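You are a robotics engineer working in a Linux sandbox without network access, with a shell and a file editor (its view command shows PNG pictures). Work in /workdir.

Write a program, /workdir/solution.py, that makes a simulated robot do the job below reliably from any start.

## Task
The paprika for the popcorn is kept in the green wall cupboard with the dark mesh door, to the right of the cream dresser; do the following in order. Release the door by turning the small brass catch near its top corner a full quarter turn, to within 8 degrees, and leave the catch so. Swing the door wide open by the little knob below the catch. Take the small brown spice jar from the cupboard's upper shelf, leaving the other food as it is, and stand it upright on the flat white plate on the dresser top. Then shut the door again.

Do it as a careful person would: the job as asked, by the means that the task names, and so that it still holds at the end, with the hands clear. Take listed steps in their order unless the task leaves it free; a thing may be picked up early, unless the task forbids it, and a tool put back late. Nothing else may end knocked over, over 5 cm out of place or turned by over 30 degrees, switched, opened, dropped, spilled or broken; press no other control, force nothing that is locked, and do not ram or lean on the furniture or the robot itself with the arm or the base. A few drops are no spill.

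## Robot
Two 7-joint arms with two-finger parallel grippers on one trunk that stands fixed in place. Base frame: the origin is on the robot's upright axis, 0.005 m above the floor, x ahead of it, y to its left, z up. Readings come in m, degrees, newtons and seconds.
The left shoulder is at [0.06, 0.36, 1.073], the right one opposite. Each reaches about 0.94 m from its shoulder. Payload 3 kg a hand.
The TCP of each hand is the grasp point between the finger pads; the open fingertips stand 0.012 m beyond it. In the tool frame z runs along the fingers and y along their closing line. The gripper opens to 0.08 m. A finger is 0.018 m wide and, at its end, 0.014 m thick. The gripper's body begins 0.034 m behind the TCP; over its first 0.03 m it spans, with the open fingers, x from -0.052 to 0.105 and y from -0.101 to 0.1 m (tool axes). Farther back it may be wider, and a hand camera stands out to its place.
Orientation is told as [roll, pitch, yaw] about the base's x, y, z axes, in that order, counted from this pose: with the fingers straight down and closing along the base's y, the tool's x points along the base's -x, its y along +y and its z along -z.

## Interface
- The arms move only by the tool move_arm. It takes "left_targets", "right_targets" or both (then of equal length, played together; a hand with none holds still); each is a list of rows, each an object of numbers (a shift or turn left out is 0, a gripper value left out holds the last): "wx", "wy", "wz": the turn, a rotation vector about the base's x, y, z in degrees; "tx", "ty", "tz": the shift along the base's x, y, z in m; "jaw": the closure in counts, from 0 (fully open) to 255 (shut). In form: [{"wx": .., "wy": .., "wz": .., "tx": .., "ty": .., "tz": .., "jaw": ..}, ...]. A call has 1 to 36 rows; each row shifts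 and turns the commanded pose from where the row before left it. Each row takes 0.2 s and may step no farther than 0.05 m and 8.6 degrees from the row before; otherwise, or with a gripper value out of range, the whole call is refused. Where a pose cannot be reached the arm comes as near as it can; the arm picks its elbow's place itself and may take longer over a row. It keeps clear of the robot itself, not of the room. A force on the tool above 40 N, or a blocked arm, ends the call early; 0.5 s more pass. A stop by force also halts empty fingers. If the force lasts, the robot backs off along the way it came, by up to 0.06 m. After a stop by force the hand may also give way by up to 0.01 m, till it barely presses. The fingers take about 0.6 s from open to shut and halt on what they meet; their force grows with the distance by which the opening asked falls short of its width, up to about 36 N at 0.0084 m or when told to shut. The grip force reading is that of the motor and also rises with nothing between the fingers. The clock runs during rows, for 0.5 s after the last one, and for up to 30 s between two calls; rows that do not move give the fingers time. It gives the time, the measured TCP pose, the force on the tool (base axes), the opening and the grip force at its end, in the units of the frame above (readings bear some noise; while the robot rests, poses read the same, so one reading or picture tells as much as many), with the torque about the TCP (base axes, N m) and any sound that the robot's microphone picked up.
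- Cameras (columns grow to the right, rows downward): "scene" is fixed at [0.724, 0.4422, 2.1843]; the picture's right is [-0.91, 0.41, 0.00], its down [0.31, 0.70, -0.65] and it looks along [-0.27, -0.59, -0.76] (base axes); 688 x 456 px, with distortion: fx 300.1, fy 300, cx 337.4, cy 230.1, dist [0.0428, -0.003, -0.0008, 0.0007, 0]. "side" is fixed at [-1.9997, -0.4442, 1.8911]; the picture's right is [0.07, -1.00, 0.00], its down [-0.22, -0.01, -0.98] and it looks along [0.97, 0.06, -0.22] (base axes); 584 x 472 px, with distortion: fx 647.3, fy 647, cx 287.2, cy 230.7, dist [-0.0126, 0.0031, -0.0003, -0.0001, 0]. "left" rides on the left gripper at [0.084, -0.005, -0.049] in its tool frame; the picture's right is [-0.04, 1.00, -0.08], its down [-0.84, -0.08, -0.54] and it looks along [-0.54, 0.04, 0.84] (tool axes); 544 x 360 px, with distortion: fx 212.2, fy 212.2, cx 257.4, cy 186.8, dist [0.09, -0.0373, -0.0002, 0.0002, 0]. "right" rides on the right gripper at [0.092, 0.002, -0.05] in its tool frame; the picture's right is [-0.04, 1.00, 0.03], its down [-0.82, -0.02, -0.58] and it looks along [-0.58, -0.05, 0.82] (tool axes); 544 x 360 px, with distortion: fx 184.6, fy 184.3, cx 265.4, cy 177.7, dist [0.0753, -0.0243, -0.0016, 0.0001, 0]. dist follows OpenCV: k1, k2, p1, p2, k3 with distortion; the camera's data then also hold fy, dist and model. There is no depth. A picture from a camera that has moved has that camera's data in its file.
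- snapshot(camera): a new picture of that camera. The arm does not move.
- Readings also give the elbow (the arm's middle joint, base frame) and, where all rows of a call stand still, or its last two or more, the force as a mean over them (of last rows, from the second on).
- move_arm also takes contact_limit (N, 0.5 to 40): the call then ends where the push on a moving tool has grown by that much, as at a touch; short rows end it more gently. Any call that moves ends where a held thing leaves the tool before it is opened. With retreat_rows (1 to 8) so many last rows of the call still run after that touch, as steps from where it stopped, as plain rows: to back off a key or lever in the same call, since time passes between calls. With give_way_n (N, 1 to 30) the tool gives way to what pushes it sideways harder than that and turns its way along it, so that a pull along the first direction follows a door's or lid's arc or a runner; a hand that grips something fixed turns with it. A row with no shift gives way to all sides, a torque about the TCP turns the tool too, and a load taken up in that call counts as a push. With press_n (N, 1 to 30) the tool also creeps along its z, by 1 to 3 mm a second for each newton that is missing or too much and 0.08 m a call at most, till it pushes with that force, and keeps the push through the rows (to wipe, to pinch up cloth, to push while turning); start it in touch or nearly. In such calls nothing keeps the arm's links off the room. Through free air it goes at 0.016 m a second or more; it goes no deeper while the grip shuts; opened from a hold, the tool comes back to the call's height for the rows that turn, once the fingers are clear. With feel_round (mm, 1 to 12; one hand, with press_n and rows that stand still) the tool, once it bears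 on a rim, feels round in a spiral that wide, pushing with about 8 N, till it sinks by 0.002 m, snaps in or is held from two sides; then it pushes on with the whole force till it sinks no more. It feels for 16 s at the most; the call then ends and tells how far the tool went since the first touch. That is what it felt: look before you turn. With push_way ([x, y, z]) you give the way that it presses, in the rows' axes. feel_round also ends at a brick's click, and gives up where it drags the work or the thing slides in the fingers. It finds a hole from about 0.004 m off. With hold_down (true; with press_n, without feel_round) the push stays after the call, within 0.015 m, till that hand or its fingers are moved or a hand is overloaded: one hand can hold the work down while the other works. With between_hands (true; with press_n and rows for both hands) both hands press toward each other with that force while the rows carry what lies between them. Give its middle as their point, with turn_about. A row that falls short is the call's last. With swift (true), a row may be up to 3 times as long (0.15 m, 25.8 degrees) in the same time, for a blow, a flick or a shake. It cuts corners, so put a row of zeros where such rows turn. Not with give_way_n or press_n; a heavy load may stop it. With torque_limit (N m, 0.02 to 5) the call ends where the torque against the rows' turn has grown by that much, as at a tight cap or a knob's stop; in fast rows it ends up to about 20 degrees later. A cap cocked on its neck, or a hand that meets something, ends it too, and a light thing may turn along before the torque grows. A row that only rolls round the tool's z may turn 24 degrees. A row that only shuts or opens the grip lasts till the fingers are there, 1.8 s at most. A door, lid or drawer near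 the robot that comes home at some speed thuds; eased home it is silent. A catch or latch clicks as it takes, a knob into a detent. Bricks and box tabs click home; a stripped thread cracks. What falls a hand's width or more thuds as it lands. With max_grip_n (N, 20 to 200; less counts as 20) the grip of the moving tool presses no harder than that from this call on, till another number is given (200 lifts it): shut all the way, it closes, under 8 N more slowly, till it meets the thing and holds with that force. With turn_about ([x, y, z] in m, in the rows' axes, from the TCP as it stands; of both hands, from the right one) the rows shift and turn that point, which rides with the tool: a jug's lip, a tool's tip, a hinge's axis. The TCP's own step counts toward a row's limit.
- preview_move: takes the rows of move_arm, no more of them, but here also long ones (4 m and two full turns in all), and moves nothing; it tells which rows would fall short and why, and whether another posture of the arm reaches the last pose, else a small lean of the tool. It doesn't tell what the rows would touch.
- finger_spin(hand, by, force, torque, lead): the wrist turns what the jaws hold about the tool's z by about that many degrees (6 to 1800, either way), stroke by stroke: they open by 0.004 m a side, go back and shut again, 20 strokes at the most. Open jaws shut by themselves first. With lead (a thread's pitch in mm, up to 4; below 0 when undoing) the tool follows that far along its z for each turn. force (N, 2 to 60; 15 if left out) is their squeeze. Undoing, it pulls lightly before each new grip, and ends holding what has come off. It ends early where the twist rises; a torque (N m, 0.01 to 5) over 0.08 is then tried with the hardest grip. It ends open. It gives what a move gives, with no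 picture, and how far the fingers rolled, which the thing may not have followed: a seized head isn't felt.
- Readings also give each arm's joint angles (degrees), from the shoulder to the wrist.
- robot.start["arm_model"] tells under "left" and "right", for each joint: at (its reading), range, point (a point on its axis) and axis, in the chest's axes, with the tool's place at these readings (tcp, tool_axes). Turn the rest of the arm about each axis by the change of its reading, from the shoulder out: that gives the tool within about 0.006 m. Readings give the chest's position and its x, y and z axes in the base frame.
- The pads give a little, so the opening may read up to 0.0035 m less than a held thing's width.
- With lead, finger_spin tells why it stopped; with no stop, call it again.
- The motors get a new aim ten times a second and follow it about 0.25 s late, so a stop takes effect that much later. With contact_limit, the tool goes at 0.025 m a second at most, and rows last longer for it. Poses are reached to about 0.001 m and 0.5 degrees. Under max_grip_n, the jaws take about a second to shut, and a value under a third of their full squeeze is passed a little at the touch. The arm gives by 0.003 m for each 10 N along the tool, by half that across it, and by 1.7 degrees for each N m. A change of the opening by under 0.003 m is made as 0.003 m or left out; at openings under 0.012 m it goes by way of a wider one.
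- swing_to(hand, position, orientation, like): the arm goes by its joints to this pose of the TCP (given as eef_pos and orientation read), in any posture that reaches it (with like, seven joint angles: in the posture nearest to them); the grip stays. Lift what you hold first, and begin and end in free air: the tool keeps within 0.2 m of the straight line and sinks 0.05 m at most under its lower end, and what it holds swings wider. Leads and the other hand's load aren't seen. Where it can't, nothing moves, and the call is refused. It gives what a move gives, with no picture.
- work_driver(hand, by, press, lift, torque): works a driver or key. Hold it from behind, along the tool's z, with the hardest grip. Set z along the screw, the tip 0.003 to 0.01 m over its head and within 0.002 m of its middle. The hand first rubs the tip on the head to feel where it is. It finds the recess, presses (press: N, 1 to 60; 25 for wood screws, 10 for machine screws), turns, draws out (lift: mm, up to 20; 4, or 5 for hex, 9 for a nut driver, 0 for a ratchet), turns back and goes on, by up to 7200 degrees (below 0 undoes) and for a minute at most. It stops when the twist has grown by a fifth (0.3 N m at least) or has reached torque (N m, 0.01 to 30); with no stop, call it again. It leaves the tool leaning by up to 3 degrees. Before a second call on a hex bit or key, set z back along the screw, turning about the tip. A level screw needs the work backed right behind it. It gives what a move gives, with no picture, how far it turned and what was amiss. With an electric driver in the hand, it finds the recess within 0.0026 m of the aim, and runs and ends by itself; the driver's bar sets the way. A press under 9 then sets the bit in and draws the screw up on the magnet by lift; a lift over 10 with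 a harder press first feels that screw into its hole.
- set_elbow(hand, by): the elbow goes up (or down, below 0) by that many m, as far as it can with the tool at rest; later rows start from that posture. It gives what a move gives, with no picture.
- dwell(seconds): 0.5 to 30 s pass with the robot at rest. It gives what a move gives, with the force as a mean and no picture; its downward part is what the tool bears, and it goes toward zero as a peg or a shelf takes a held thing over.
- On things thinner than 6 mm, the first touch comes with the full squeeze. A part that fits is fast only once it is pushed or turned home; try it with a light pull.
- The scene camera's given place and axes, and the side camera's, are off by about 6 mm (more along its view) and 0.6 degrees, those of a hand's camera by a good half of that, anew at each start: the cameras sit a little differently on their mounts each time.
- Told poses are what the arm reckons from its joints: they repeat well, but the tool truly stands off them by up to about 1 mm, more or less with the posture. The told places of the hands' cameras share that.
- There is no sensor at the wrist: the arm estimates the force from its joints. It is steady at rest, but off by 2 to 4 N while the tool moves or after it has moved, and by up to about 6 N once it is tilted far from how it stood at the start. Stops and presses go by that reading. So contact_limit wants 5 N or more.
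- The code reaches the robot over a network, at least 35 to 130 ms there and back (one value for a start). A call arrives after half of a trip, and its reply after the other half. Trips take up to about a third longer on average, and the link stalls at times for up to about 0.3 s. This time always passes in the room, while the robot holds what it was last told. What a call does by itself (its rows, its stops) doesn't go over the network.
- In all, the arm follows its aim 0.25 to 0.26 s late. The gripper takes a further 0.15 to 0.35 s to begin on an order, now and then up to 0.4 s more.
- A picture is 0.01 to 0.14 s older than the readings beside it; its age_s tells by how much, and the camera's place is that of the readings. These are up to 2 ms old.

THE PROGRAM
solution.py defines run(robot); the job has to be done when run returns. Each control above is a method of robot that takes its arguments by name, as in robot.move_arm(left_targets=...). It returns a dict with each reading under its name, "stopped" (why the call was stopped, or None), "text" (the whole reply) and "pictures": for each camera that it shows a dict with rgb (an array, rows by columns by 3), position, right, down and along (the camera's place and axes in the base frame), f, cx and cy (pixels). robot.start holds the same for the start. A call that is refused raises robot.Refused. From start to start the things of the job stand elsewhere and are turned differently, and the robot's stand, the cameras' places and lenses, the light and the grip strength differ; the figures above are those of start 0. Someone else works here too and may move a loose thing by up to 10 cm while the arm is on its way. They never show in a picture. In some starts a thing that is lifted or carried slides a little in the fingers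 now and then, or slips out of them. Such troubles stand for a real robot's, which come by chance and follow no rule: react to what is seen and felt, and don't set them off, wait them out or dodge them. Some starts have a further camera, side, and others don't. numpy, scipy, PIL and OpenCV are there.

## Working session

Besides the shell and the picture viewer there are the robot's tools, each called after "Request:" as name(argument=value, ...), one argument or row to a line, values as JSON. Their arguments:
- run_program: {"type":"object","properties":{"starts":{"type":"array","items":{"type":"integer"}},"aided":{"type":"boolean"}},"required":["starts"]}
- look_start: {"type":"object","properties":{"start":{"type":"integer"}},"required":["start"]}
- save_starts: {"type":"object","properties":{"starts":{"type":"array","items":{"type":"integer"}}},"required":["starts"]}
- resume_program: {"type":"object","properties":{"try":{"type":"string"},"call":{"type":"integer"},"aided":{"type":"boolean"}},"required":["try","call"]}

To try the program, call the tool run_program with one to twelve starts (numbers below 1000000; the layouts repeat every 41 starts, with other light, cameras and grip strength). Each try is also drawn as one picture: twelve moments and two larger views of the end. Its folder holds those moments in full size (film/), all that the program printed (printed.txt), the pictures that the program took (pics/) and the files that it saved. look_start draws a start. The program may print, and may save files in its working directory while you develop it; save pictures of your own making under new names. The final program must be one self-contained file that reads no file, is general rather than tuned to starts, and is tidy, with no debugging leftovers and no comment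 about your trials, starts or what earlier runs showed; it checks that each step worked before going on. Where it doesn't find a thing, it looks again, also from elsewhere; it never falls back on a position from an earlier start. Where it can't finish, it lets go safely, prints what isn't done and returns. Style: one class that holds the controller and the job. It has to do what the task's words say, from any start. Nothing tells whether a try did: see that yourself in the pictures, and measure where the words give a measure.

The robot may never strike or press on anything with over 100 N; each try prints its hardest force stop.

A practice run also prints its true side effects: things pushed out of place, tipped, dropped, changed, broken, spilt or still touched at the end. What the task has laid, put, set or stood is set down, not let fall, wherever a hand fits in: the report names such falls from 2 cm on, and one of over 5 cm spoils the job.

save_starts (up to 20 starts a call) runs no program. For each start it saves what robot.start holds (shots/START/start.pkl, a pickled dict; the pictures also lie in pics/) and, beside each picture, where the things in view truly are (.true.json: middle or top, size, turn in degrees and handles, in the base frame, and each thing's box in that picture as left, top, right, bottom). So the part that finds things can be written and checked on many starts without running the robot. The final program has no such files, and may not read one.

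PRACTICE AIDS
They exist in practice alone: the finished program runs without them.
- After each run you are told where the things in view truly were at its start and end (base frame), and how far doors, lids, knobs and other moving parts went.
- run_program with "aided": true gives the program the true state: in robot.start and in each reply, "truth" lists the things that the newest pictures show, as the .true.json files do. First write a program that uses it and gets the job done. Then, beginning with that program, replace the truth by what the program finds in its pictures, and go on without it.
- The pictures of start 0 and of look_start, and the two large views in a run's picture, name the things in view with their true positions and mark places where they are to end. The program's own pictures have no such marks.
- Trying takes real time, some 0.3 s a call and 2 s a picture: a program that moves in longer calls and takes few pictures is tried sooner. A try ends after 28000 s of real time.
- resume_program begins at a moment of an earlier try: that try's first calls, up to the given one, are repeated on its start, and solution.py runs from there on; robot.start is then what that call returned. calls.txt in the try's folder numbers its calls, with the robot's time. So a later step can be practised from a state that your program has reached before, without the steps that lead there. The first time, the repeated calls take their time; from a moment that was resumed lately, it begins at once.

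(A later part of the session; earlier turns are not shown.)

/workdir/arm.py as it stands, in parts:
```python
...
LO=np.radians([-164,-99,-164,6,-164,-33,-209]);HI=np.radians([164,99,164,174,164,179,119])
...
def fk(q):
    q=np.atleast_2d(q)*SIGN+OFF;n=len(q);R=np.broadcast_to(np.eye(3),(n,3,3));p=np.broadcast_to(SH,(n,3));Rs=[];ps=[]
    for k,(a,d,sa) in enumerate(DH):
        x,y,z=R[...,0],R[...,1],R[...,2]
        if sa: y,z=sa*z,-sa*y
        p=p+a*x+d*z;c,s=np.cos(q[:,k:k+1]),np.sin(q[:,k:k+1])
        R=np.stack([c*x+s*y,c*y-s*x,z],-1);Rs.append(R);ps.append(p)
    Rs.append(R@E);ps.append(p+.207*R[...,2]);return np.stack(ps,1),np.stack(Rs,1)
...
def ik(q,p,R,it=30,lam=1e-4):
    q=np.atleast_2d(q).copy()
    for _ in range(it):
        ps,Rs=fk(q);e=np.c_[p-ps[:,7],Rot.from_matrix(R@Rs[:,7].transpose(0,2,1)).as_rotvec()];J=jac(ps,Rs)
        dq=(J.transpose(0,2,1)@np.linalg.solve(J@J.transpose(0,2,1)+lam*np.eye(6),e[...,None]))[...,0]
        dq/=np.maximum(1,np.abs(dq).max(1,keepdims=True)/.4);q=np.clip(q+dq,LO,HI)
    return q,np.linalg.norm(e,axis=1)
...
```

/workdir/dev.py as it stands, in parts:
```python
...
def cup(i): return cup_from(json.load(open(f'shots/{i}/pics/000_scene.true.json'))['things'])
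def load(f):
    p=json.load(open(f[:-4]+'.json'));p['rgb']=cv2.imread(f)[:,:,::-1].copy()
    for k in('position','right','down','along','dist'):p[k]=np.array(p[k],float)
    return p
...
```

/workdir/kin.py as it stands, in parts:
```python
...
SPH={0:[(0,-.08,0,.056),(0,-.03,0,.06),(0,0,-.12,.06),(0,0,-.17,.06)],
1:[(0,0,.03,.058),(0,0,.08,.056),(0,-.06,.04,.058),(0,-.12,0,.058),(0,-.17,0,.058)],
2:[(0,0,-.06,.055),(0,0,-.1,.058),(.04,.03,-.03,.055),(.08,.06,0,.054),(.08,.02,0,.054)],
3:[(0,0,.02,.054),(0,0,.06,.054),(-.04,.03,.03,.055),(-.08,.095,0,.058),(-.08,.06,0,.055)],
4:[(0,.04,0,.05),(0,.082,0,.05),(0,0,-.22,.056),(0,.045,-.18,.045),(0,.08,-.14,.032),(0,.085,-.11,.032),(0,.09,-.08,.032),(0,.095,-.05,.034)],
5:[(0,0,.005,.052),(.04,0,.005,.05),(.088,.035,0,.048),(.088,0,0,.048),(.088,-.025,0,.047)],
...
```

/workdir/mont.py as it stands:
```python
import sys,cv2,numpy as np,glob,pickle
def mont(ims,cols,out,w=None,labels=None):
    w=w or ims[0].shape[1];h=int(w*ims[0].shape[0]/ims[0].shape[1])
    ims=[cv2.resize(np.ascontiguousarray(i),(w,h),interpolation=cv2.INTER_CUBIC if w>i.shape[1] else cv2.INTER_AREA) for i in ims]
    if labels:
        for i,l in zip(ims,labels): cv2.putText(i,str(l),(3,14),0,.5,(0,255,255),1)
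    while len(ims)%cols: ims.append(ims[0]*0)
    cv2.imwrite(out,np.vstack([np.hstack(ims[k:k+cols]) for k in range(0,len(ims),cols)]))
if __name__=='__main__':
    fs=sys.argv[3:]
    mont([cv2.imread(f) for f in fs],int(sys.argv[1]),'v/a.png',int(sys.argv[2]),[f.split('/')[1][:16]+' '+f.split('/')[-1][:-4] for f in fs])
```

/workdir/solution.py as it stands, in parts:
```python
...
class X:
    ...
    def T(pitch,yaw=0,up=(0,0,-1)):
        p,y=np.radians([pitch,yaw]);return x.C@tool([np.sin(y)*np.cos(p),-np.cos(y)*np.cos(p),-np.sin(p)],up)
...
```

```bash
cd /workdir && sed -E 's/ F \[.*//' runs/003_start2/printed.txt | grep -v '^left\|^time' | cut -c1-200 | head -24; python3 -c "
from arm import *
import pickle
np.set_printoptions(precision=1,suppress=True,linewidth=200)
for q,r,n,q1,dt in pickle.load(open('runs/003_start2/log.pkl','rb')):
    ps,Rs=fk(q);p,R=ps[0,7],Rs[0,7];a=q[None]
    for k in range(n*2):
        p=p+np.array([r.get(c,0) for c in('tx','ty','tz')])/2;R=Rot.from_rotvec(np.array([r.get(c,0) for c in('wx','wy','wz')])/2,degrees=True).as_matrix()@R;a=ik(a,p,R,4)[0]
    print(r,n,np.degrees(q1-a[0]))
"
```

```text
go t 3.8 [0.4202, -0.4498, 1.4498] [-90.0, -0.1, 4.6] q [1.1, -35.5, 13.7, 125.8, -81.9, 97.5, 1.1]
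({'tx': 0}, 10) t 6.3 [0.4201, -0.4497, 1.4498] [-89.8, -0.2, 4.6] q [1.1, -35.5, 13.7, 125.7, -81.8, 97.6, 1.2]
({'tx': 0}, 10) t 8.9 [0.4201, -0.4497, 1.4498] [-89.9, -0.1, 4.6] q [1.1, -35.5, 13.7, 125.7, -81.8, 97.6, 1.2]
({'tx': 0}, 10) t 11.5 [0.4201, -0.4497, 1.4498] [-89.8, -0.1, 4.6] q [1.1, -35.5, 13.7, 125.7, -81.8, 97.6, 1.2]
like [[  56.0901  -37.472   -19.9967  125.8752 -101.6868  125.4022    0.3725]]
swing t 13.7 [0.4206, -0.4497, 1.4493] [-89.7, -0.1, 4.5] q [50.9, -36.3, -17.1, 125.6, -99.3, 122.6, 0.9]
dwell t 16.2 [0.4204, -0.4498, 1.4494] [-89.7, -0.1, 4.5] q [50.8, -36.3, -17.0, 125.6, -99.2, 122.6, 0.9]
({'tx': 0}, 1) t 17.0 [0.4204, -0.4498, 1.4494] [-89.7, -0.1, 4.5] q [50.8, -36.3, -17.0, 125.6, -99.2, 122.6, 0.9]
({'tx': 0}, 5) t 18.6 [0.4204, -0.4498, 1.4494] [-89.7, -0.1, 4.5] q [50.8, -36.3, -17.0, 125.6, -99.2, 122.6, 0.9]
({'tx': 0}, 10) t 21.2 [0.4204, -0.4498, 1.4494] [-89.7, -0.1, 4.5] q [50.8, -36.3, -17.0, 125.6, -99.2, 122.6, 0.9]
({'ty': -0.03}, 4) t 22.5 [0.4203, -0.5693, 1.4498] [-89.7, -0.1, 4.4] q [45.5, -45.8, -26.1, 129.4, -109.3, 111.1, -3.2]
({'ty': 0.03}, 4) t 23.9 [0.4201, -0.4488, 1.4497] [-89.7, -0.1, 4.5] q [50.9, -36.2, -16.9, 125.6, -99.2, 122.7, 0.9]
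({'ty': -0.01}, 12) t 26.9 [0.42, -0.5697, 1.4499] [-89.7, -0.1, 4.4] q [44.7, -45.5, -25.7, 129.3, -108.8, 110.6, -3.0]
({'ty': 0.01}, 12) t 29.9 [0.4201, -0.45, 1.4496] [-89.7, -0.1, 4.5] q [50.7, -36.3, -16.9, 125.6, -99.2, 122.6, 0.9]
({'wy': 6}, 10) t 32.4 [0.4202, -0.4499, 1.4495] [-81.6, 59.8, 9.3] q [49.0, -33.7, -16.2, 121.8, -94.4, 123.3, -58.3]
({'wy': -6}, 10) t 35.0 [0.4205, -0.4502, 1.4496] [-89.8, -0.1, 4.6] q [51.1, -36.4, -17.2, 125.7, -99.5, 122.6, 0.9]
({'tx': 0.02, 'tz': -0.02}, 5) t 36.6 [0.5193, -0.45, 1.3499] [-89.9, 0.0, 4.4] q [52.7, -20.6, -29.3, 123.2, -93.9, 112.5, 16.1]
({'tx': -0.02, 'tz': 0.02}, 5) t 38.1 [0.42, -0.4499, 1.4499] [-89.8, 0.1, 4.7] q [50.2, -36.5, -16.6, 125.8, -99.2, 122.1, 0.7]
elbow t 39.8 [0.4203, -0.4499, 1.4498] [-89.8, 0.1, 4.6] q [88.3, -50.1, -35.6, 128.2, -124.3, 146.0, -9.4]
({'tx': 0}, 10) t 42.4 [0.4203, -0.4493, 1.4499] [-89.9, 0.1, 4.6] q [88.3, -49.9, -35.6, 128.2, -124.2, 146.0, -9.3]
({'ty': -0.01}, 12) t 45.3 [0.4204, -0.5702, 1.4495] [-89.9, 0.1, 4.5] q [74.4, -61.0, -36.7, 132.1, -132.3, 132.0, -15.2]
({'ty': 0.01}, 12) t 48.3 [0.4194, -0.4497, 1.4496] [-89.8, 0.1, 4.6] q [87.4, -49.6, -35.2, 128.2, -123.2, 145.4, -8.7]
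like [[ 16.9929 -34.0323   3.8857 125.5087 -87.1905 105.5445   1.7504]]
swing t 51.2 [0.4199, -0.4493, 1.4496] [-89.7, -0.2, 4.5] q [14.6, -34.1, 5.4, 125.5, -86.3, 104.6, 1.8]
{'tx': 0} 10 [ 0.   0.   0.  -0.1  0.1  0.1  0.1]
{'tx': 0} 10 [0. 0. 0. 0. 0. 0. 0.]
{'tx': 0} 10 [0. 0. 0. 0. 0. 0. 0.]
{'tx': 0} 1 [0. 0. 0. 0. 0. 0. 0.]
{'tx': 0} 5 [0. 0. 0. 0. 0. 0. 0.]
{'tx': 0} 10 [0. 0. 0. 0. 0. 0. 0.]
{'ty': -0.03} 4 [ 0.2 -0.  -0.   0.  -0.1  0.1 -0. ]
{'ty': 0.03} 4 [-0.2  0.1  0.2 -0.   0.1 -0.1  0. ]
{'ty': -0.01} 12 [-0.6  0.2  0.2 -0.1  0.4 -0.5  0.2]
{'ty': 0.01} 12 [ 0.5 -0.2 -0.3  0.1 -0.3  0.3 -0.1]
{'wy': 6} 10 [-0.3  0.1  0.1 -0.1  0.4 -0.2 -0.1]
{'wy': -6} 10 [ 0.8 -0.1 -0.5 -0.  -0.6  0.5  0.1]
{'tx': 0.02, 'tz': -0.02} 5 [-0.8  0.2  0.6  0.1  0.1  0.1 -0.1]
{'tx': -0.02, 'tz': 0.02} 5 [-0.5 -0.1  0.4 -0.   0.3 -0.6 -0.1]
{'tx': 0} 10 [0.  0.2 0.  0.  0.1 0.  0.1]
{'ty': -0.01} 12 [-0.8  0.5  0.1 -0.2  0.8 -0.6  0.5]
{'ty': 0.01} 12 [ 0.1 -0.1  0.1  0.2  0.   0.1  0.1]
{'tx': 0} 1 [0. 0. 0. 0. 0. 0. 0.]
{'tx': 0} 5 [0. 0. 0. 0. 0. 0. 0.]
{'tx': 0} 10 [0. 0. 0. 0. 0. 0. 0.]
{'ty': -0.03} 4 [ 0.1  0.1 -0.1 -0.2  0.   0.  -0. ]
{'ty': 0.03} 4 [-1.5 -0.   0.9  0.   0.4 -0.8 -0.1]
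{'ty': -0.01} 12 [ 1.4 -0.2 -0.9  0.1 -0.5  0.9  0.1]
{'ty': 0.01} 12 [-1.5 -0.1  1.   0.   0.4 -0.8 -0.2]
{'wy': 6} 10 [ 1.3  0.  -0.9  0.  -0.5  0.5 -0.2]
{'wy': -6} 10 [-0.3  0.   0.2 -0.2  0.3 -0.2  0.2]
{'tx': 0.02, 'tz': -0.02} 5 [-1.  -0.   0.8  0.1  0.2 -0.1 -0.1]
{'tx': -0.02, 'tz': 0.02} 5 [ 1.1 -0.  -0.6  0.  -0.2  0.4 -0.2]
{'tx': 0} 10 [0.1 0.  0.  0.  0.  0.  0.1]
{'ty': -0.01} 12 [-0.5 -0.2  0.2  0.1  0.2 -0.3 -0. ]
{'ty': 0.01} 12 [ 0.5  0.2 -0.3  0.  -0.3  0.4  0.1]
```

```bash
cd /workdir && cat > col.py <<'E'
from arm import *
import kin
np.set_printoptions(precision=3,suppress=True,linewidth=200)
S=[(k,*s) for k,L in kin.SPH.items() for s in L]+[(5,.088,.05,0,.046)]
S+=[(7,0,y,-.056,.024) for y in np.linspace(-.082,.082,7)]+[(7,0,y,-.08,.028) for y in np.linspace(-.078,.078,6)]+[(7,.09,0,-.052,.022),(7,.055,0,-.075,.015)]
S+=[(7,0,y,z,.012) for y in(-.047,.047) for z in(0,-.02)]
S=np.array(S);LK=S[:,0].astype(int);RAD=S[:,4]
def spheres(q):
    ps,Rs=fk(q);return ps[:,LK]+np.einsum('nsij,sj->nsi',Rs[:,LK],S[:,1:4])
def boxd(P,B):
    B=np.array(B,float);c=B.mean(1);e=(B[:,1]-B[:,0])/2;d=np.abs(P[...,None,:]-c)-e
    return (np.linalg.norm(np.maximum(d,0),axis=-1)+np.minimum(d.max(-1),0)).min(-1)
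ROOM=[([.575,.06,.07],[.9,.96,.3]),([.565,.06,.43],[.9,.96,.75]),([.28,.13,-1.2],[.9,2,-.335]),([.39,.2,-.4],[.63,.44,-.13]),([.33,.45,-.4],[.7,.68,-.26]),([.52,.66,-.4],[.75,.9,-.06]),([-.55,-.3,.04],[-.04,.03,.9]),([-1.5,-.3,-1.2],[-.02,.22,-.2]),([-2,-.6,-1],[1,-.32,2])]
CUP=[([0,-.32,-.005],[.42,-.02,.445])]
PA,PB=np.array([(a,b) for a in range(len(S)) for b in range(len(S)) if (LK[a]<=1 and LK[b]>=4) or (LK[a]==2 and LK[b]>=5) or (LK[a] in(3,4) and LK[b]==7)]).T
def Rz(d): return Rot.from_euler('z',d,degrees=True).as_matrix()
def clear(q,h,C,th,parts=False,skip=None):
    P=spheres(q);L=(P-h)@C
    room=(boxd(L,ROOM+CUP)-RAD)[:,:-4].min(1)
    door=(boxd(L@Rz(th),[([0,-.018,0],[.392,0,.44])])-RAD)[:,LK<7].min(1)
    own=(np.linalg.norm(P[:,PA]-P[:,PB],axis=-1)-RAD[PA]-RAD[PB]).min(1)
    mast=(boxd(P,[([-.22,-.04,.7],[-.14,.04,1.6]),([-.24,-.15,1.46],[-.02,.12,1.63])])-RAD).min(1)
    lim=np.minimum(q-LO,HI-q).min(1)*.3
    A=np.c_[room,door,own,mast,lim];return A if parts else A.min(1)
def postures(p,R,n=200,seed=0):
    q,e=ik(np.random.default_rng(seed).uniform(LO,HI,(n,7)),p,R,40);return q[e<1e-4]
def tool(z,x):
    z=np.array(z,float);z/=np.linalg.norm(z);x=np.array(x,float)-np.dot(x,z)*z;x/=np.linalg.norm(x);return np.c_[x,np.cross(z,x),z]
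E
cat > st1.py <<'E'
from col import *
from dev import cup
import time
np.set_printoptions(precision=3,suppress=True,linewidth=200)
for i in(0,2,6,8,13,17,18):
  h,C=cup(i)
  for name,up in(('hinge',(-1,0,0)),('top',(0,0,1)),('free',(1,0,0)),('below',(0,0,-1))):
    R=tool((0,-1,0),up);k=np.array([.372,.02,.12]);q=postures(h+C@k,C@R,300);q0=q.copy();A=clear(q,h,C,0,1);out=[]
    if not len(q): continue
    for th in np.arange(2.5,101,2.5):
        q,e=ik(q,h+C@Rz(th)@k,C@Rz(th)@R,5);B=clear(q,h,C,th,1);B[e>1e-3]=-1;A=np.minimum(A,B)
        if th in(60,70,80,90,100): b=A.min(1).argmax();out.append(round(float(A[b].min()),3))
        if th==90: best=(A[b],np.degrees(q0[b]).round(),np.degrees(q[b]).round())
    print(i,name,out,*best)
E
time python3 st1.py
```

```text
0 hinge [0.07, 0.051, 0.017, -1.0, -1.0] [-1. -1. -1. -1. -1.] [-107.   50.  104.  112. -138.  102.    4.] [-164.   99.  164.  174.  -26.   76.  -94.]
0 top [0.05, 0.05, 0.015, -1.0, -1.0] [-1. -1. -1. -1. -1.] [ -98.   76.  111.  114. -164.  114. -104.] [-164.   99.  164.  174.  -26.   76. -184.]
0 free [0.067, 0.061, 0.014, -1.0, -1.0] [-1. -1. -1. -1. -1.] [  82.  -76.  -69.  114. -163.  113. -194.] [  20.  -99.  -13.  174.  -59.   72. -209.]
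0 below [0.037, 0.008, -1.0, -1.0, -1.0] [-1. -1. -1. -1. -1.] [-104.   58.  106.  112. -145.  106.   89.] [-164.   99.  164.  174.  -26.   76.   -4.]
2 hinge [0.07, 0.063, 0.034, -1.0, -1.0] [-1. -1. -1. -1. -1.] [ -85.   50.   99.  105. -139.  107.    3.] [-164.   99.  163.  174.  -32.   42.  -80.]
2 top [0.051, 0.05, 0.035, -1.0, -1.0] [-1. -1. -1. -1. -1.] [ -79.   73.  108.  107. -164.  117. -103.] [-164.   99.  163.  174.  -32.   42. -170.]
2 free [0.072, 0.065, 0.034, -1.0, -1.0] [-1. -1. -1. -1. -1.] [ -79.   73.  108.  107. -164.  117. -193.] [-139.   99.  164.  174.  -64.   63. -209.]
2 below [0.051, 0.031, 0.002, -1.0, -1.0] [-1. -1. -1. -1. -1.] [ -85.   51.  100.  105. -140.  108.   92.] [-164.   99.  163.  174.  -32.   42.   10.]
6 hinge [0.07, 0.038, 0.035, -1.0, -1.0] [-1. -1. -1. -1. -1.] [-100.   49.  100.  107. -137.  105.    4.] [-164.   99.  163.  174.  -39.   54.  -79.]
6 top [0.05, 0.049, 0.036, -1.0, -1.0] [-1. -1. -1. -1. -1.] [ -94.   74.  109.  109. -164.  116. -103.] [-164.   99.  163.  174.  -39.   54. -169.]
6 free [0.072, 0.048, 0.036, -1.0, -1.0] [-1. -1. -1. -1. -1.] [  86.  -73.  -71.  109. -163.  116. -192.] [  29.  -99.  -11.  174.  -63.   65. -209.]
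6 below [0.044, 0.018, -1.0, -1.0, -1.0] [-1. -1. -1. -1. -1.] [ -99.   55.  102.  108. -143.  109.   90.] [-164.   99.  163.  174.  -39.   54.   11.]
8 hinge [0.065, 0.065, 0.06, 0.039, -1.0] [0.062 0.111 0.073 0.039 0.04 ] [ -50.   22.   45.   86. -107.   83.   12.] [ -10.  -81.  -15.  154. -142.  -25.   40.]
8 top [0.066, 0.051, 0.05, 0.04, -1.0] [0.062 0.111 0.05  0.04  0.04 ] [ -50.   22.   45.   86. -107.   83.  -78.] [ -10.  -81.  -15.  154. -142.  -25.  -50.]
8 free [0.066, 0.064, 0.063, 0.037, -1.0] [0.062 0.111 0.08  0.047 0.037] [ -46.   20.   40.   86. -105.   82. -168.] [ -11.  -80.  -15.  154. -140.  -26. -143.]
8 below [0.065, 0.051, 0.032, 0.005, -1.0] [0.063 0.111 0.05  0.074 0.005] [-27.  17.  16.  86. -98.  76. 103.] [ -19.  -79.  -17.  157. -125.  -31.  111.]
13 hinge [0.07, 0.07, 0.07, 0.058, -0.001] [0.07  0.111 0.073 0.096 0.058] [-17.  25.   1.  74. -94.  67.  10.] [   2.  -75.  -27.  150. -150.  -22.   35.]
13 top [0.055, 0.053, 0.05, 0.05, -1.0] [0.07  0.111 0.05  0.117 0.051] [-10.  25. -10.  74. -90.  65. -80.] [  -1.  -74.  -29.  151. -141.  -23.  -65.]
13 free [0.072, 0.072, 0.072, 0.057, -1.0] [0.072 0.111 0.08  0.1   0.057] [ -16.   25.   -1.   74.  -94.   67. -170.] [   1.  -75.  -28.  150. -148.  -22. -147.]
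13 below [0.055, 0.053, 0.04, 0.013, -0.005] [0.07  0.111 0.05  0.134 0.013] [ -4.  26. -18.  74. -87.  62. 100.] [  -5.  -73.  -30.  153. -133.  -25.  106.]
17 hinge [0.07, 0.07, 0.013, -1.0, -1.0] [-1. -1. -1. -1. -1.] [-105.   50.  102.  108. -138.   97.    3.] [-164.   99.  159.  174.  -23.   81. -102.]
17 top [0.05, 0.05, 0.017, -1.0, -1.0] [-1. -1. -1. -1. -1.] [ -97.   76.  111.  110. -164.  109. -105.] [-164.   99.  159.  174.  -23.   81. -192.]
17 free [0.072, 0.071, 0.017, -1.0, -1.0] [-1. -1. -1. -1. -1.] [ 164.   -3.  163.  104.  -99.   60. -161.] [ 158.   88.  146.  146. -156.  -33. -142.]
17 below [0.045, 0.003, -1.0, -1.0, -1.0] [-1. -1. -1. -1. -1.] [-103.   59.  105.  109. -146.  102.   87.] [-164.   99.  159.  174.  -23.   81.  -12.]
18 hinge [0.07, 0.07, 0.045, -1.0, -1.0] [-1. -1. -1. -1. -1.] [-100.   49.   96.  101. -138.   97.    3.] [-164.   99.  152.  174.  -34.   59.  -94.]
18 top [0.051, 0.05, 0.05, -1.0, -1.0] [-1. -1. -1. -1. -1.] [ -94.   74.  108.  104. -164.  108. -103.] [-164.   99.  152.  174.  -34.   59. -184.]
18 free [0.072, 0.072, 0.048, -1.0, -1.0] [-1. -1. -1. -1. -1.] [ 163.   -9.  163.   98.  -97.   60. -161.] [ 153.   83.  145.  151. -146.  -33. -154.]
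18 below [0.049, 0.031, -1.0, -1.0, -1.0] [-1. -1. -1. -1. -1.] [ -98.   58.  100.  102. -147.  102.   88.] [-164.   99.  152.  174.  -34.   59.   -4.]
real	0m15.655s
user	0m13.822s
sys	0m1.984s
```

```bash
cd /workdir && cat > st2.py <<'E'
from col import *
from dev import cup,json
from scipy.optimize import minimize
np.set_printoptions(precision=3,suppress=True,linewidth=200)
CASE=[([0,-.32,-.005],[.022,-.02,.445]),([.398,-.32,-.005],[.42,-.02,.445]),([0,-.32,.425],[.42,-.02,.445]),([0,-.32,.214],[.42,-.025,.228]),([0,-.32,-.005],[.42,-.02,.018])]
CASE[0]=([0,-.042,-.005],[.022,-.02,.445]);CASE.append(([0,-.32,-.005],[.008,-.02,.445]))
def cl(q,h,C,th):
    P=spheres(q);L=(P-h)@C
    return np.minimum(boxd(L,ROOM+CASE),boxd(L@Rz(th),[([0,-.018,0],[.392,0,.44])]))[:,:-4]-RAD[:-4]
rng=np.random.default_rng(0)
for i in range(20):
    h,C=cup(i);t={x['name']:x for x in json.load(open(f'shots/{i}/pics/000_scene.true.json'))['things']}
    if 'spice jar' not in t: continue
    j=C.T@(np.array(t['spice jar']['centre'])-h);res=[]
    n=3000;yaw=np.radians(rng.uniform(-70,50,n));pit=np.radians(rng.uniform(-25,45,n));up=rng.choice([1,-1],n)
    R=np.array([tool([np.sin(y)*np.cos(p),-np.cos(y)*np.cos(p),-np.sin(p)],[0,0,u]) for y,p,u in zip(yaw,pit,up)])
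    Q,e=ik(rng.uniform(LO,HI,(n,7)),h+C@[j[0],j[1],.28],C@R,30);Q=Q[e<.05]
    for th in(90,104):
        c=cl(Q,h,C,th).min(1);best=(-1,)
        def con(X):
            X=np.atleast_2d(X);ps,Rs=fk(X[:,:7]);p=(ps[:,7]-h)@C;T=C.T@Rs[:,7]
            tip=p+.004*T[:,:,2]
            return np.c_[cl(X[:,:7],h,C,th)-X[:,7:],tip[:,2]-.245,.296-tip[:,2],.001-(tip[:,:2]-j[:2]),.001+(tip[:,:2]-j[:2]),.02-T[:,2,1],.02+T[:,2,1]]
        def cj(x): F=con(np.vstack([x,x+1e-5*np.eye(8)]));return ((F[1:]-F[0])/1e-5).T
        for k in np.argsort(-c)[:6]:
            r=minimize(lambda x:-10*x[7],np.r_[Q[k],c[k]],jac=lambda x:-10*np.eye(8)[7],bounds=list(zip(LO+.02,HI-.02))+[(-1,1)],constraints=dict(type='ineq',fun=lambda x:con(x)[0],jac=cj),method='SLSQP',options=dict(maxiter=80))
            if con(r.x).min()>-1e-3 and r.x[7]>best[0]: best=(r.x[7],r.x[:7])
        res.append(best)
    b=res[-1]
    if len(b)>1:
        ps,Rs=fk(b[1]);T=C.T@Rs[0,7];d=cl(b[1][None],h,C,104)[0]
        print(i,j[:2],[round(float(r[0]),3) for r in res],np.degrees(b[1]).round(),'yaw',np.degrees(np.arctan2(T[0,2],-T[1,2])).round(),'pitch',np.degrees(-np.arcsin(T[2,2])).round(),'up',T[2,0].round(),'z',(ps[0,7,2]-h[2]).round(3),LK[d<d.min()+.001])
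    else: print(i,j,'none')
E
time python3 st2.py
```

```text
Traceback (most recent call last):
  File "/workdir/st2.py", line 32, in <module>
    print(i,j[:2],[round(float(r[0]),3) for r in res],np.degrees(b[1]).round(),'yaw',np.degrees(np.arctan2(T[0,2],-T[1,2])).round(),'pitch',np.degrees(-np.arcsin(T[2,2])).round(),'up',T[2,0].round(),'z',(ps[0,7,2]-h[2]).round(3),LK[d<d.min()+.001])
                                                                                                                                                                                                                                     ~~^^^^^^^^^^^^^^^^
IndexError: boolean index did not match indexed array along axis 0; size of axis is 55 but size of corresponding boolean axis is 51

real	0m1.083s
user	0m1.084s
sys	0m0.161s
```

```bash
cd /workdir && sed -i 's/LK\[d<d.min/LK[:-4][d<d.min/' st2.py && time python3 st2.py
```

```text
0 [ 0.172 -0.045] [0.058, 0.059] [   5.   68. -135.   84.   62.   83.    2.] yaw -10.0 pitch 39.0 up -1.0 z 0.276 [6 7 7 7]
1 [ 0.081 -0.045] [0.022, 0.034] [  -1.   72. -133.   57.   38.   90. -138.] yaw -45.0 pitch 21.0 up 1.0 z 0.266 [2 3 7 7 7 7]
2 [ 0.056 -0.071] [0.027, 0.033] [  14.   68. -123.   80.    5.   82. -128.] yaw -61.0 pitch 15.0 up 1.0 z 0.27 [1 4 7 7 7 7 7 7]
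3 [ 0.153 -0.25 ] [-0.025, -0.03] [  96.  -57.  -80.   36. -104.   65. -152.] yaw 19.0 pitch 28.0 up 1.0 z 0.247 [4 4 5]
4 [ 0.143 -0.089] [0.035, 0.041] [  -5.   53. -110.   61.   34.   77. -149.] yaw -22.0 pitch 37.0 up 1.0 z 0.259 [3 5 7 7 7 7 7 7 7 7]
5 [ 0.162 -0.133] [0.034, 0.038] [ -19.   86. -152.   72.  107.   91. -176.] yaw -1.0 pitch 31.0 up 1.0 z 0.261 [5 7 7 7 7 7 7 7 7 7]
6 [ 0.046 -0.122] [0.009, 0.014] [   5.   53. -107.   82.  -28.   71. -109.] yaw -61.0 pitch 1.0 up 1.0 z 0.284 [1 4 5 5 6 7]
7 [ 0.106 -0.206] [0.001, 0.006] [ 163.  -81.   32.   65.   93.   82. -167.] yaw -12.0 pitch 24.0 up 1.0 z 0.281 [2 2 4 7]
8 [ 0.082 -0.109] [0.019, 0.027] [   6.   74. -127.   69.   20.   76. -134.] yaw -48.0 pitch 9.0 up 1.0 z 0.279 [2 4 6 7 7]
10 [ 0.115 -0.188] [0.017, 0.017] [ -16.   78. -136.   75.   79.   75. -172.] yaw -14.0 pitch 28.0 up 1.0 z 0.266 [4 5 5 7]
11 [ 0.147 -0.058] [0.037, 0.042] [  -8.   78. -153.   65.   84.  105.   16.] yaw -18.0 pitch 39.0 up -1.0 z 0.261 [1 2 7 7 7 7]
12 [ 0.098 -0.084] [0.038, 0.038] [   8.   52. -112.   73.   11.   77. -133.] yaw -46.0 pitch 31.0 up 1.0 z 0.261 [5 5 7 7 7 7 7 7 7]
13 [ 0.055 -0.174] [-0.006, -0.007] [  -8.   70. -121.   57.   31.   62.   45.] yaw -36.0 pitch 6.0 up -1.0 z 0.283 [3 3 4 7 7 7]
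14 [ 0.113 -0.064] [0.041, 0.042] [   3.   62. -127.   73.   35.   89. -146.] yaw -38.0 pitch 38.0 up 1.0 z 0.259 [1 5 7 7 7 7]
15 [ 0.055 -0.07 ] [0.03, 0.034] [   2.   50. -104.   64.  -11.   91. -118.] yaw -67.0 pitch 21.0 up 1.0 z 0.266 [4 5 5 7 7 7 7 7 7]
16 [ 0.11  -0.085] [0.034, 0.039] [ -16.   75. -144.   58.   64.  100. -149.] yaw -40.0 pitch 33.0 up 1.0 z 0.26 [1 5 7 7 7 7 7 7 7]
17 [ 0.313 -0.054] [0.044, 0.04] [137. -84.   5.  71. 159. 109.   1.] yaw 29.0 pitch 33.0 up -1.0 z 0.298 [6 6 7 7]
18 [ 0.117 -0.206] [0.009, 0.013] [ -30.   75. -134.   62.   90.   69. -174.] yaw -8.0 pitch 23.0 up 1.0 z 0.284 [4 5 5 7]
19 [ 0.041 -0.117] [0.005, 0.012] [  -5.   51.  -96.   61.  -28.   80. -111.] yaw -63.0 pitch 1.0 up 1.0 z 0.283 [1 3 4 5 5 6 7]
real	0m17.510s
user	0m17.186s
sys	0m0.508s
```

```bash
cd /workdir && cat > st1.py <<'E'
from col import *
from dev import cup
np.set_printoptions(precision=3,suppress=True,linewidth=200)
for i in(0,2,6,8,13,17,18):
  h,C=cup(i);print('start',i)
  for roll in(0,-30,-60,-90):
   row=[]
   for a0,a1 in((20,20),(30,30),(40,40),(20,50),(20,70)):
    Rf=lambda a:Rot.from_euler('y',roll,degrees=True).as_matrix()@Rz(-a)@tool((0,-1,0),(-1,0,0));k=np.array([.372,.022,.12]);q=postures(h+C@k,C@Rf(a0),150)
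    if not len(q): row.append('-'*17);continue
    A=clear(q,h,C,0,1);out=[]
    for th in np.arange(2.5,103,2.5):
        q,e=ik(q,h+C@Rz(th)@k,C@Rz(th)@Rf(np.interp(th,[50,100],[a0,a1])),5);B=clear(q,h,C,th,1);B[e>1e-3]=-.099;A=np.minimum(A,B)
        if th in(10,80,90,102.5): b=A.min(1).argmax();out.append('%3d'%(1000*A[b].min()))
    row.append(' '.join(out)+' '+'rdsml'[A[b].argmin()])
   print('%4d'%roll,' | '.join(row))
E
time python3 st1.py
```

```text
start 0
   0  69 -99 -99 -99 r |  28 -99 -99 -99 r |  -8 -99 -99 -99 r |  69 -99 -99 -99 r |  69  16  16  14 l
 -30  70 -99 -99 -99 r |  45 -99 -99 -99 r |  13  13   8  -2 d |  70   2   2   2 r |  70  49  36  23 r
 -60  70 -99 -99 -99 r |  66 -99 -99 -99 r |  60   6   0 -10 d |  70 -10 -10 -10 r |  70  48  32  13 r
 -90  70 -99 -99 -99 r |  66   5   5  -3 m |  60  26   8   8 l |  70  19   5   5 m |  70  48  39  22 d
start 2
   0  69 -99 -99 -99 r |  28  10 -99 -99 r |  -8  -8  -8  -8 r |  69  27  18  10 r |  69  53  43  29 r
 -30  70 -99 -99 -99 r |  45  32   1 -11 d |  13  13  13  -8 d |  70  63  27  26 r |  70  70  64  36 m
 -60  70 -99 -99 -99 r |  66  30 -12 -16 r |  60  60  14  -2 r |  70  63  17   2 r |  70  68  52  33 d
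 -90  70 -99 -99 -99 r |  66  24 -99 -99 r |  60  49   7  -2 m |  70  49  22  14 m |  70  54  44  22 d
start 6
   0  69 -99 -99 -99 r |  28 -99 -99 -99 r |  -8  -8  -8  -8 r |  69  15   8   8 l |  69  39  35  35 r
 -30  70 -99 -99 -99 r |  45   7   0  -6 r |  13  13  13  -4 d |  70  46  30  28 r |  70  70  55  35 r
 -60  70 -99 -99 -99 r |  66   5  -8 -10 d |  60  49 -15 -29 d |  70  41  12   8 r |  70  68  52  29 l
 -90  70 -99 -99 -99 r |  66   6 -99 -99 r |  60  35   1  -2 m |  70  23  11   2 m |  70  54  39  22 d
start 8
   0  69  36 -99 -99 r |  28  28 -99 -99 r | ----------------- |  69  61  29   6 r |  69  62  62  28 r
 -30  70  52 -99 -99 r |  45  45  14 -21 r | ----------------- |  70  60  59  21 r |  70  62  61  52 d
 -60  70  59 -99 -99 r |  66  59  23 -26 r | ----------------- |  70  60  59  10 r |  70  62  52  33 d
 -90  70  55   1 -99 r |  66  59  31  -3 m |  60  60  58  25 l |  70  55  54  39 m |  70  55  44  22 d
start 13
   0  69  53  34 -99 r | ----------------- | ----------------- |  69  57  19 -99 r |  69  69  43 -21 r
 -30  70  60   6 -99 r | ----------------- | ----------------- |  70  70  59 -99 r |  70  70  65  45 l
 -60  70  70  18 -99 r | ----------------- | ----------------- |  70  70  70  18 l |  70  68  52  33 d
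 -90  70  56  39  16 l |  66  63  53  26 l |  60  60  60  42 l |  70  56  56  52 m |  70  56  44  22 d
start 17
   0  69 -99 -99 -99 r |  28 -99 -99 -99 r |  -8 -99 -99 -99 r |  69 -99 -99 -99 r |  69   2 -18 -18 r
 -30  70 -99 -99 -99 r |  45 -99 -99 -99 r |  13 -13 -13 -13 r |  70 -99 -99 -99 r |  70  39  16   2 r
 -60  70 -99 -99 -99 r |  66 -99 -99 -99 r |  60  16 -13 -13 r |  70   9   0  -3 m |  70  49  28  13 l
 -90  70   0  -6  -6 m |  66  21  21  10 m |  60  39  18  10 m |  70  38  28  27 l |  70  57  44  22 d
start 18
   0  69 -99 -99 -99 r |  28 -99 -99 -99 r |  -8 -99 -99 -99 r |  69 -99 -99 -99 r |  69  16 -13 -99 r
 -30  70 -99 -99 -99 r |  45 -99 -99 -99 r |  13  13 -13 -13 r |  70  12 -99 -99 r |  70  67  32  14 s
 -60  70 -99 -99 -99 r |  66  14 -99 -99 r |  60  39 -99 -99 r |  70  38   0   0 m |  70  68  46  19 l
 -90  70  12  -1  -1 m |  66  37   4   4 m |  60  45  32  12 m |  70  47  40  31 l |  70  59  44  22 d
real	0m44.968s
user	0m40.288s
sys	0m4.858s
```

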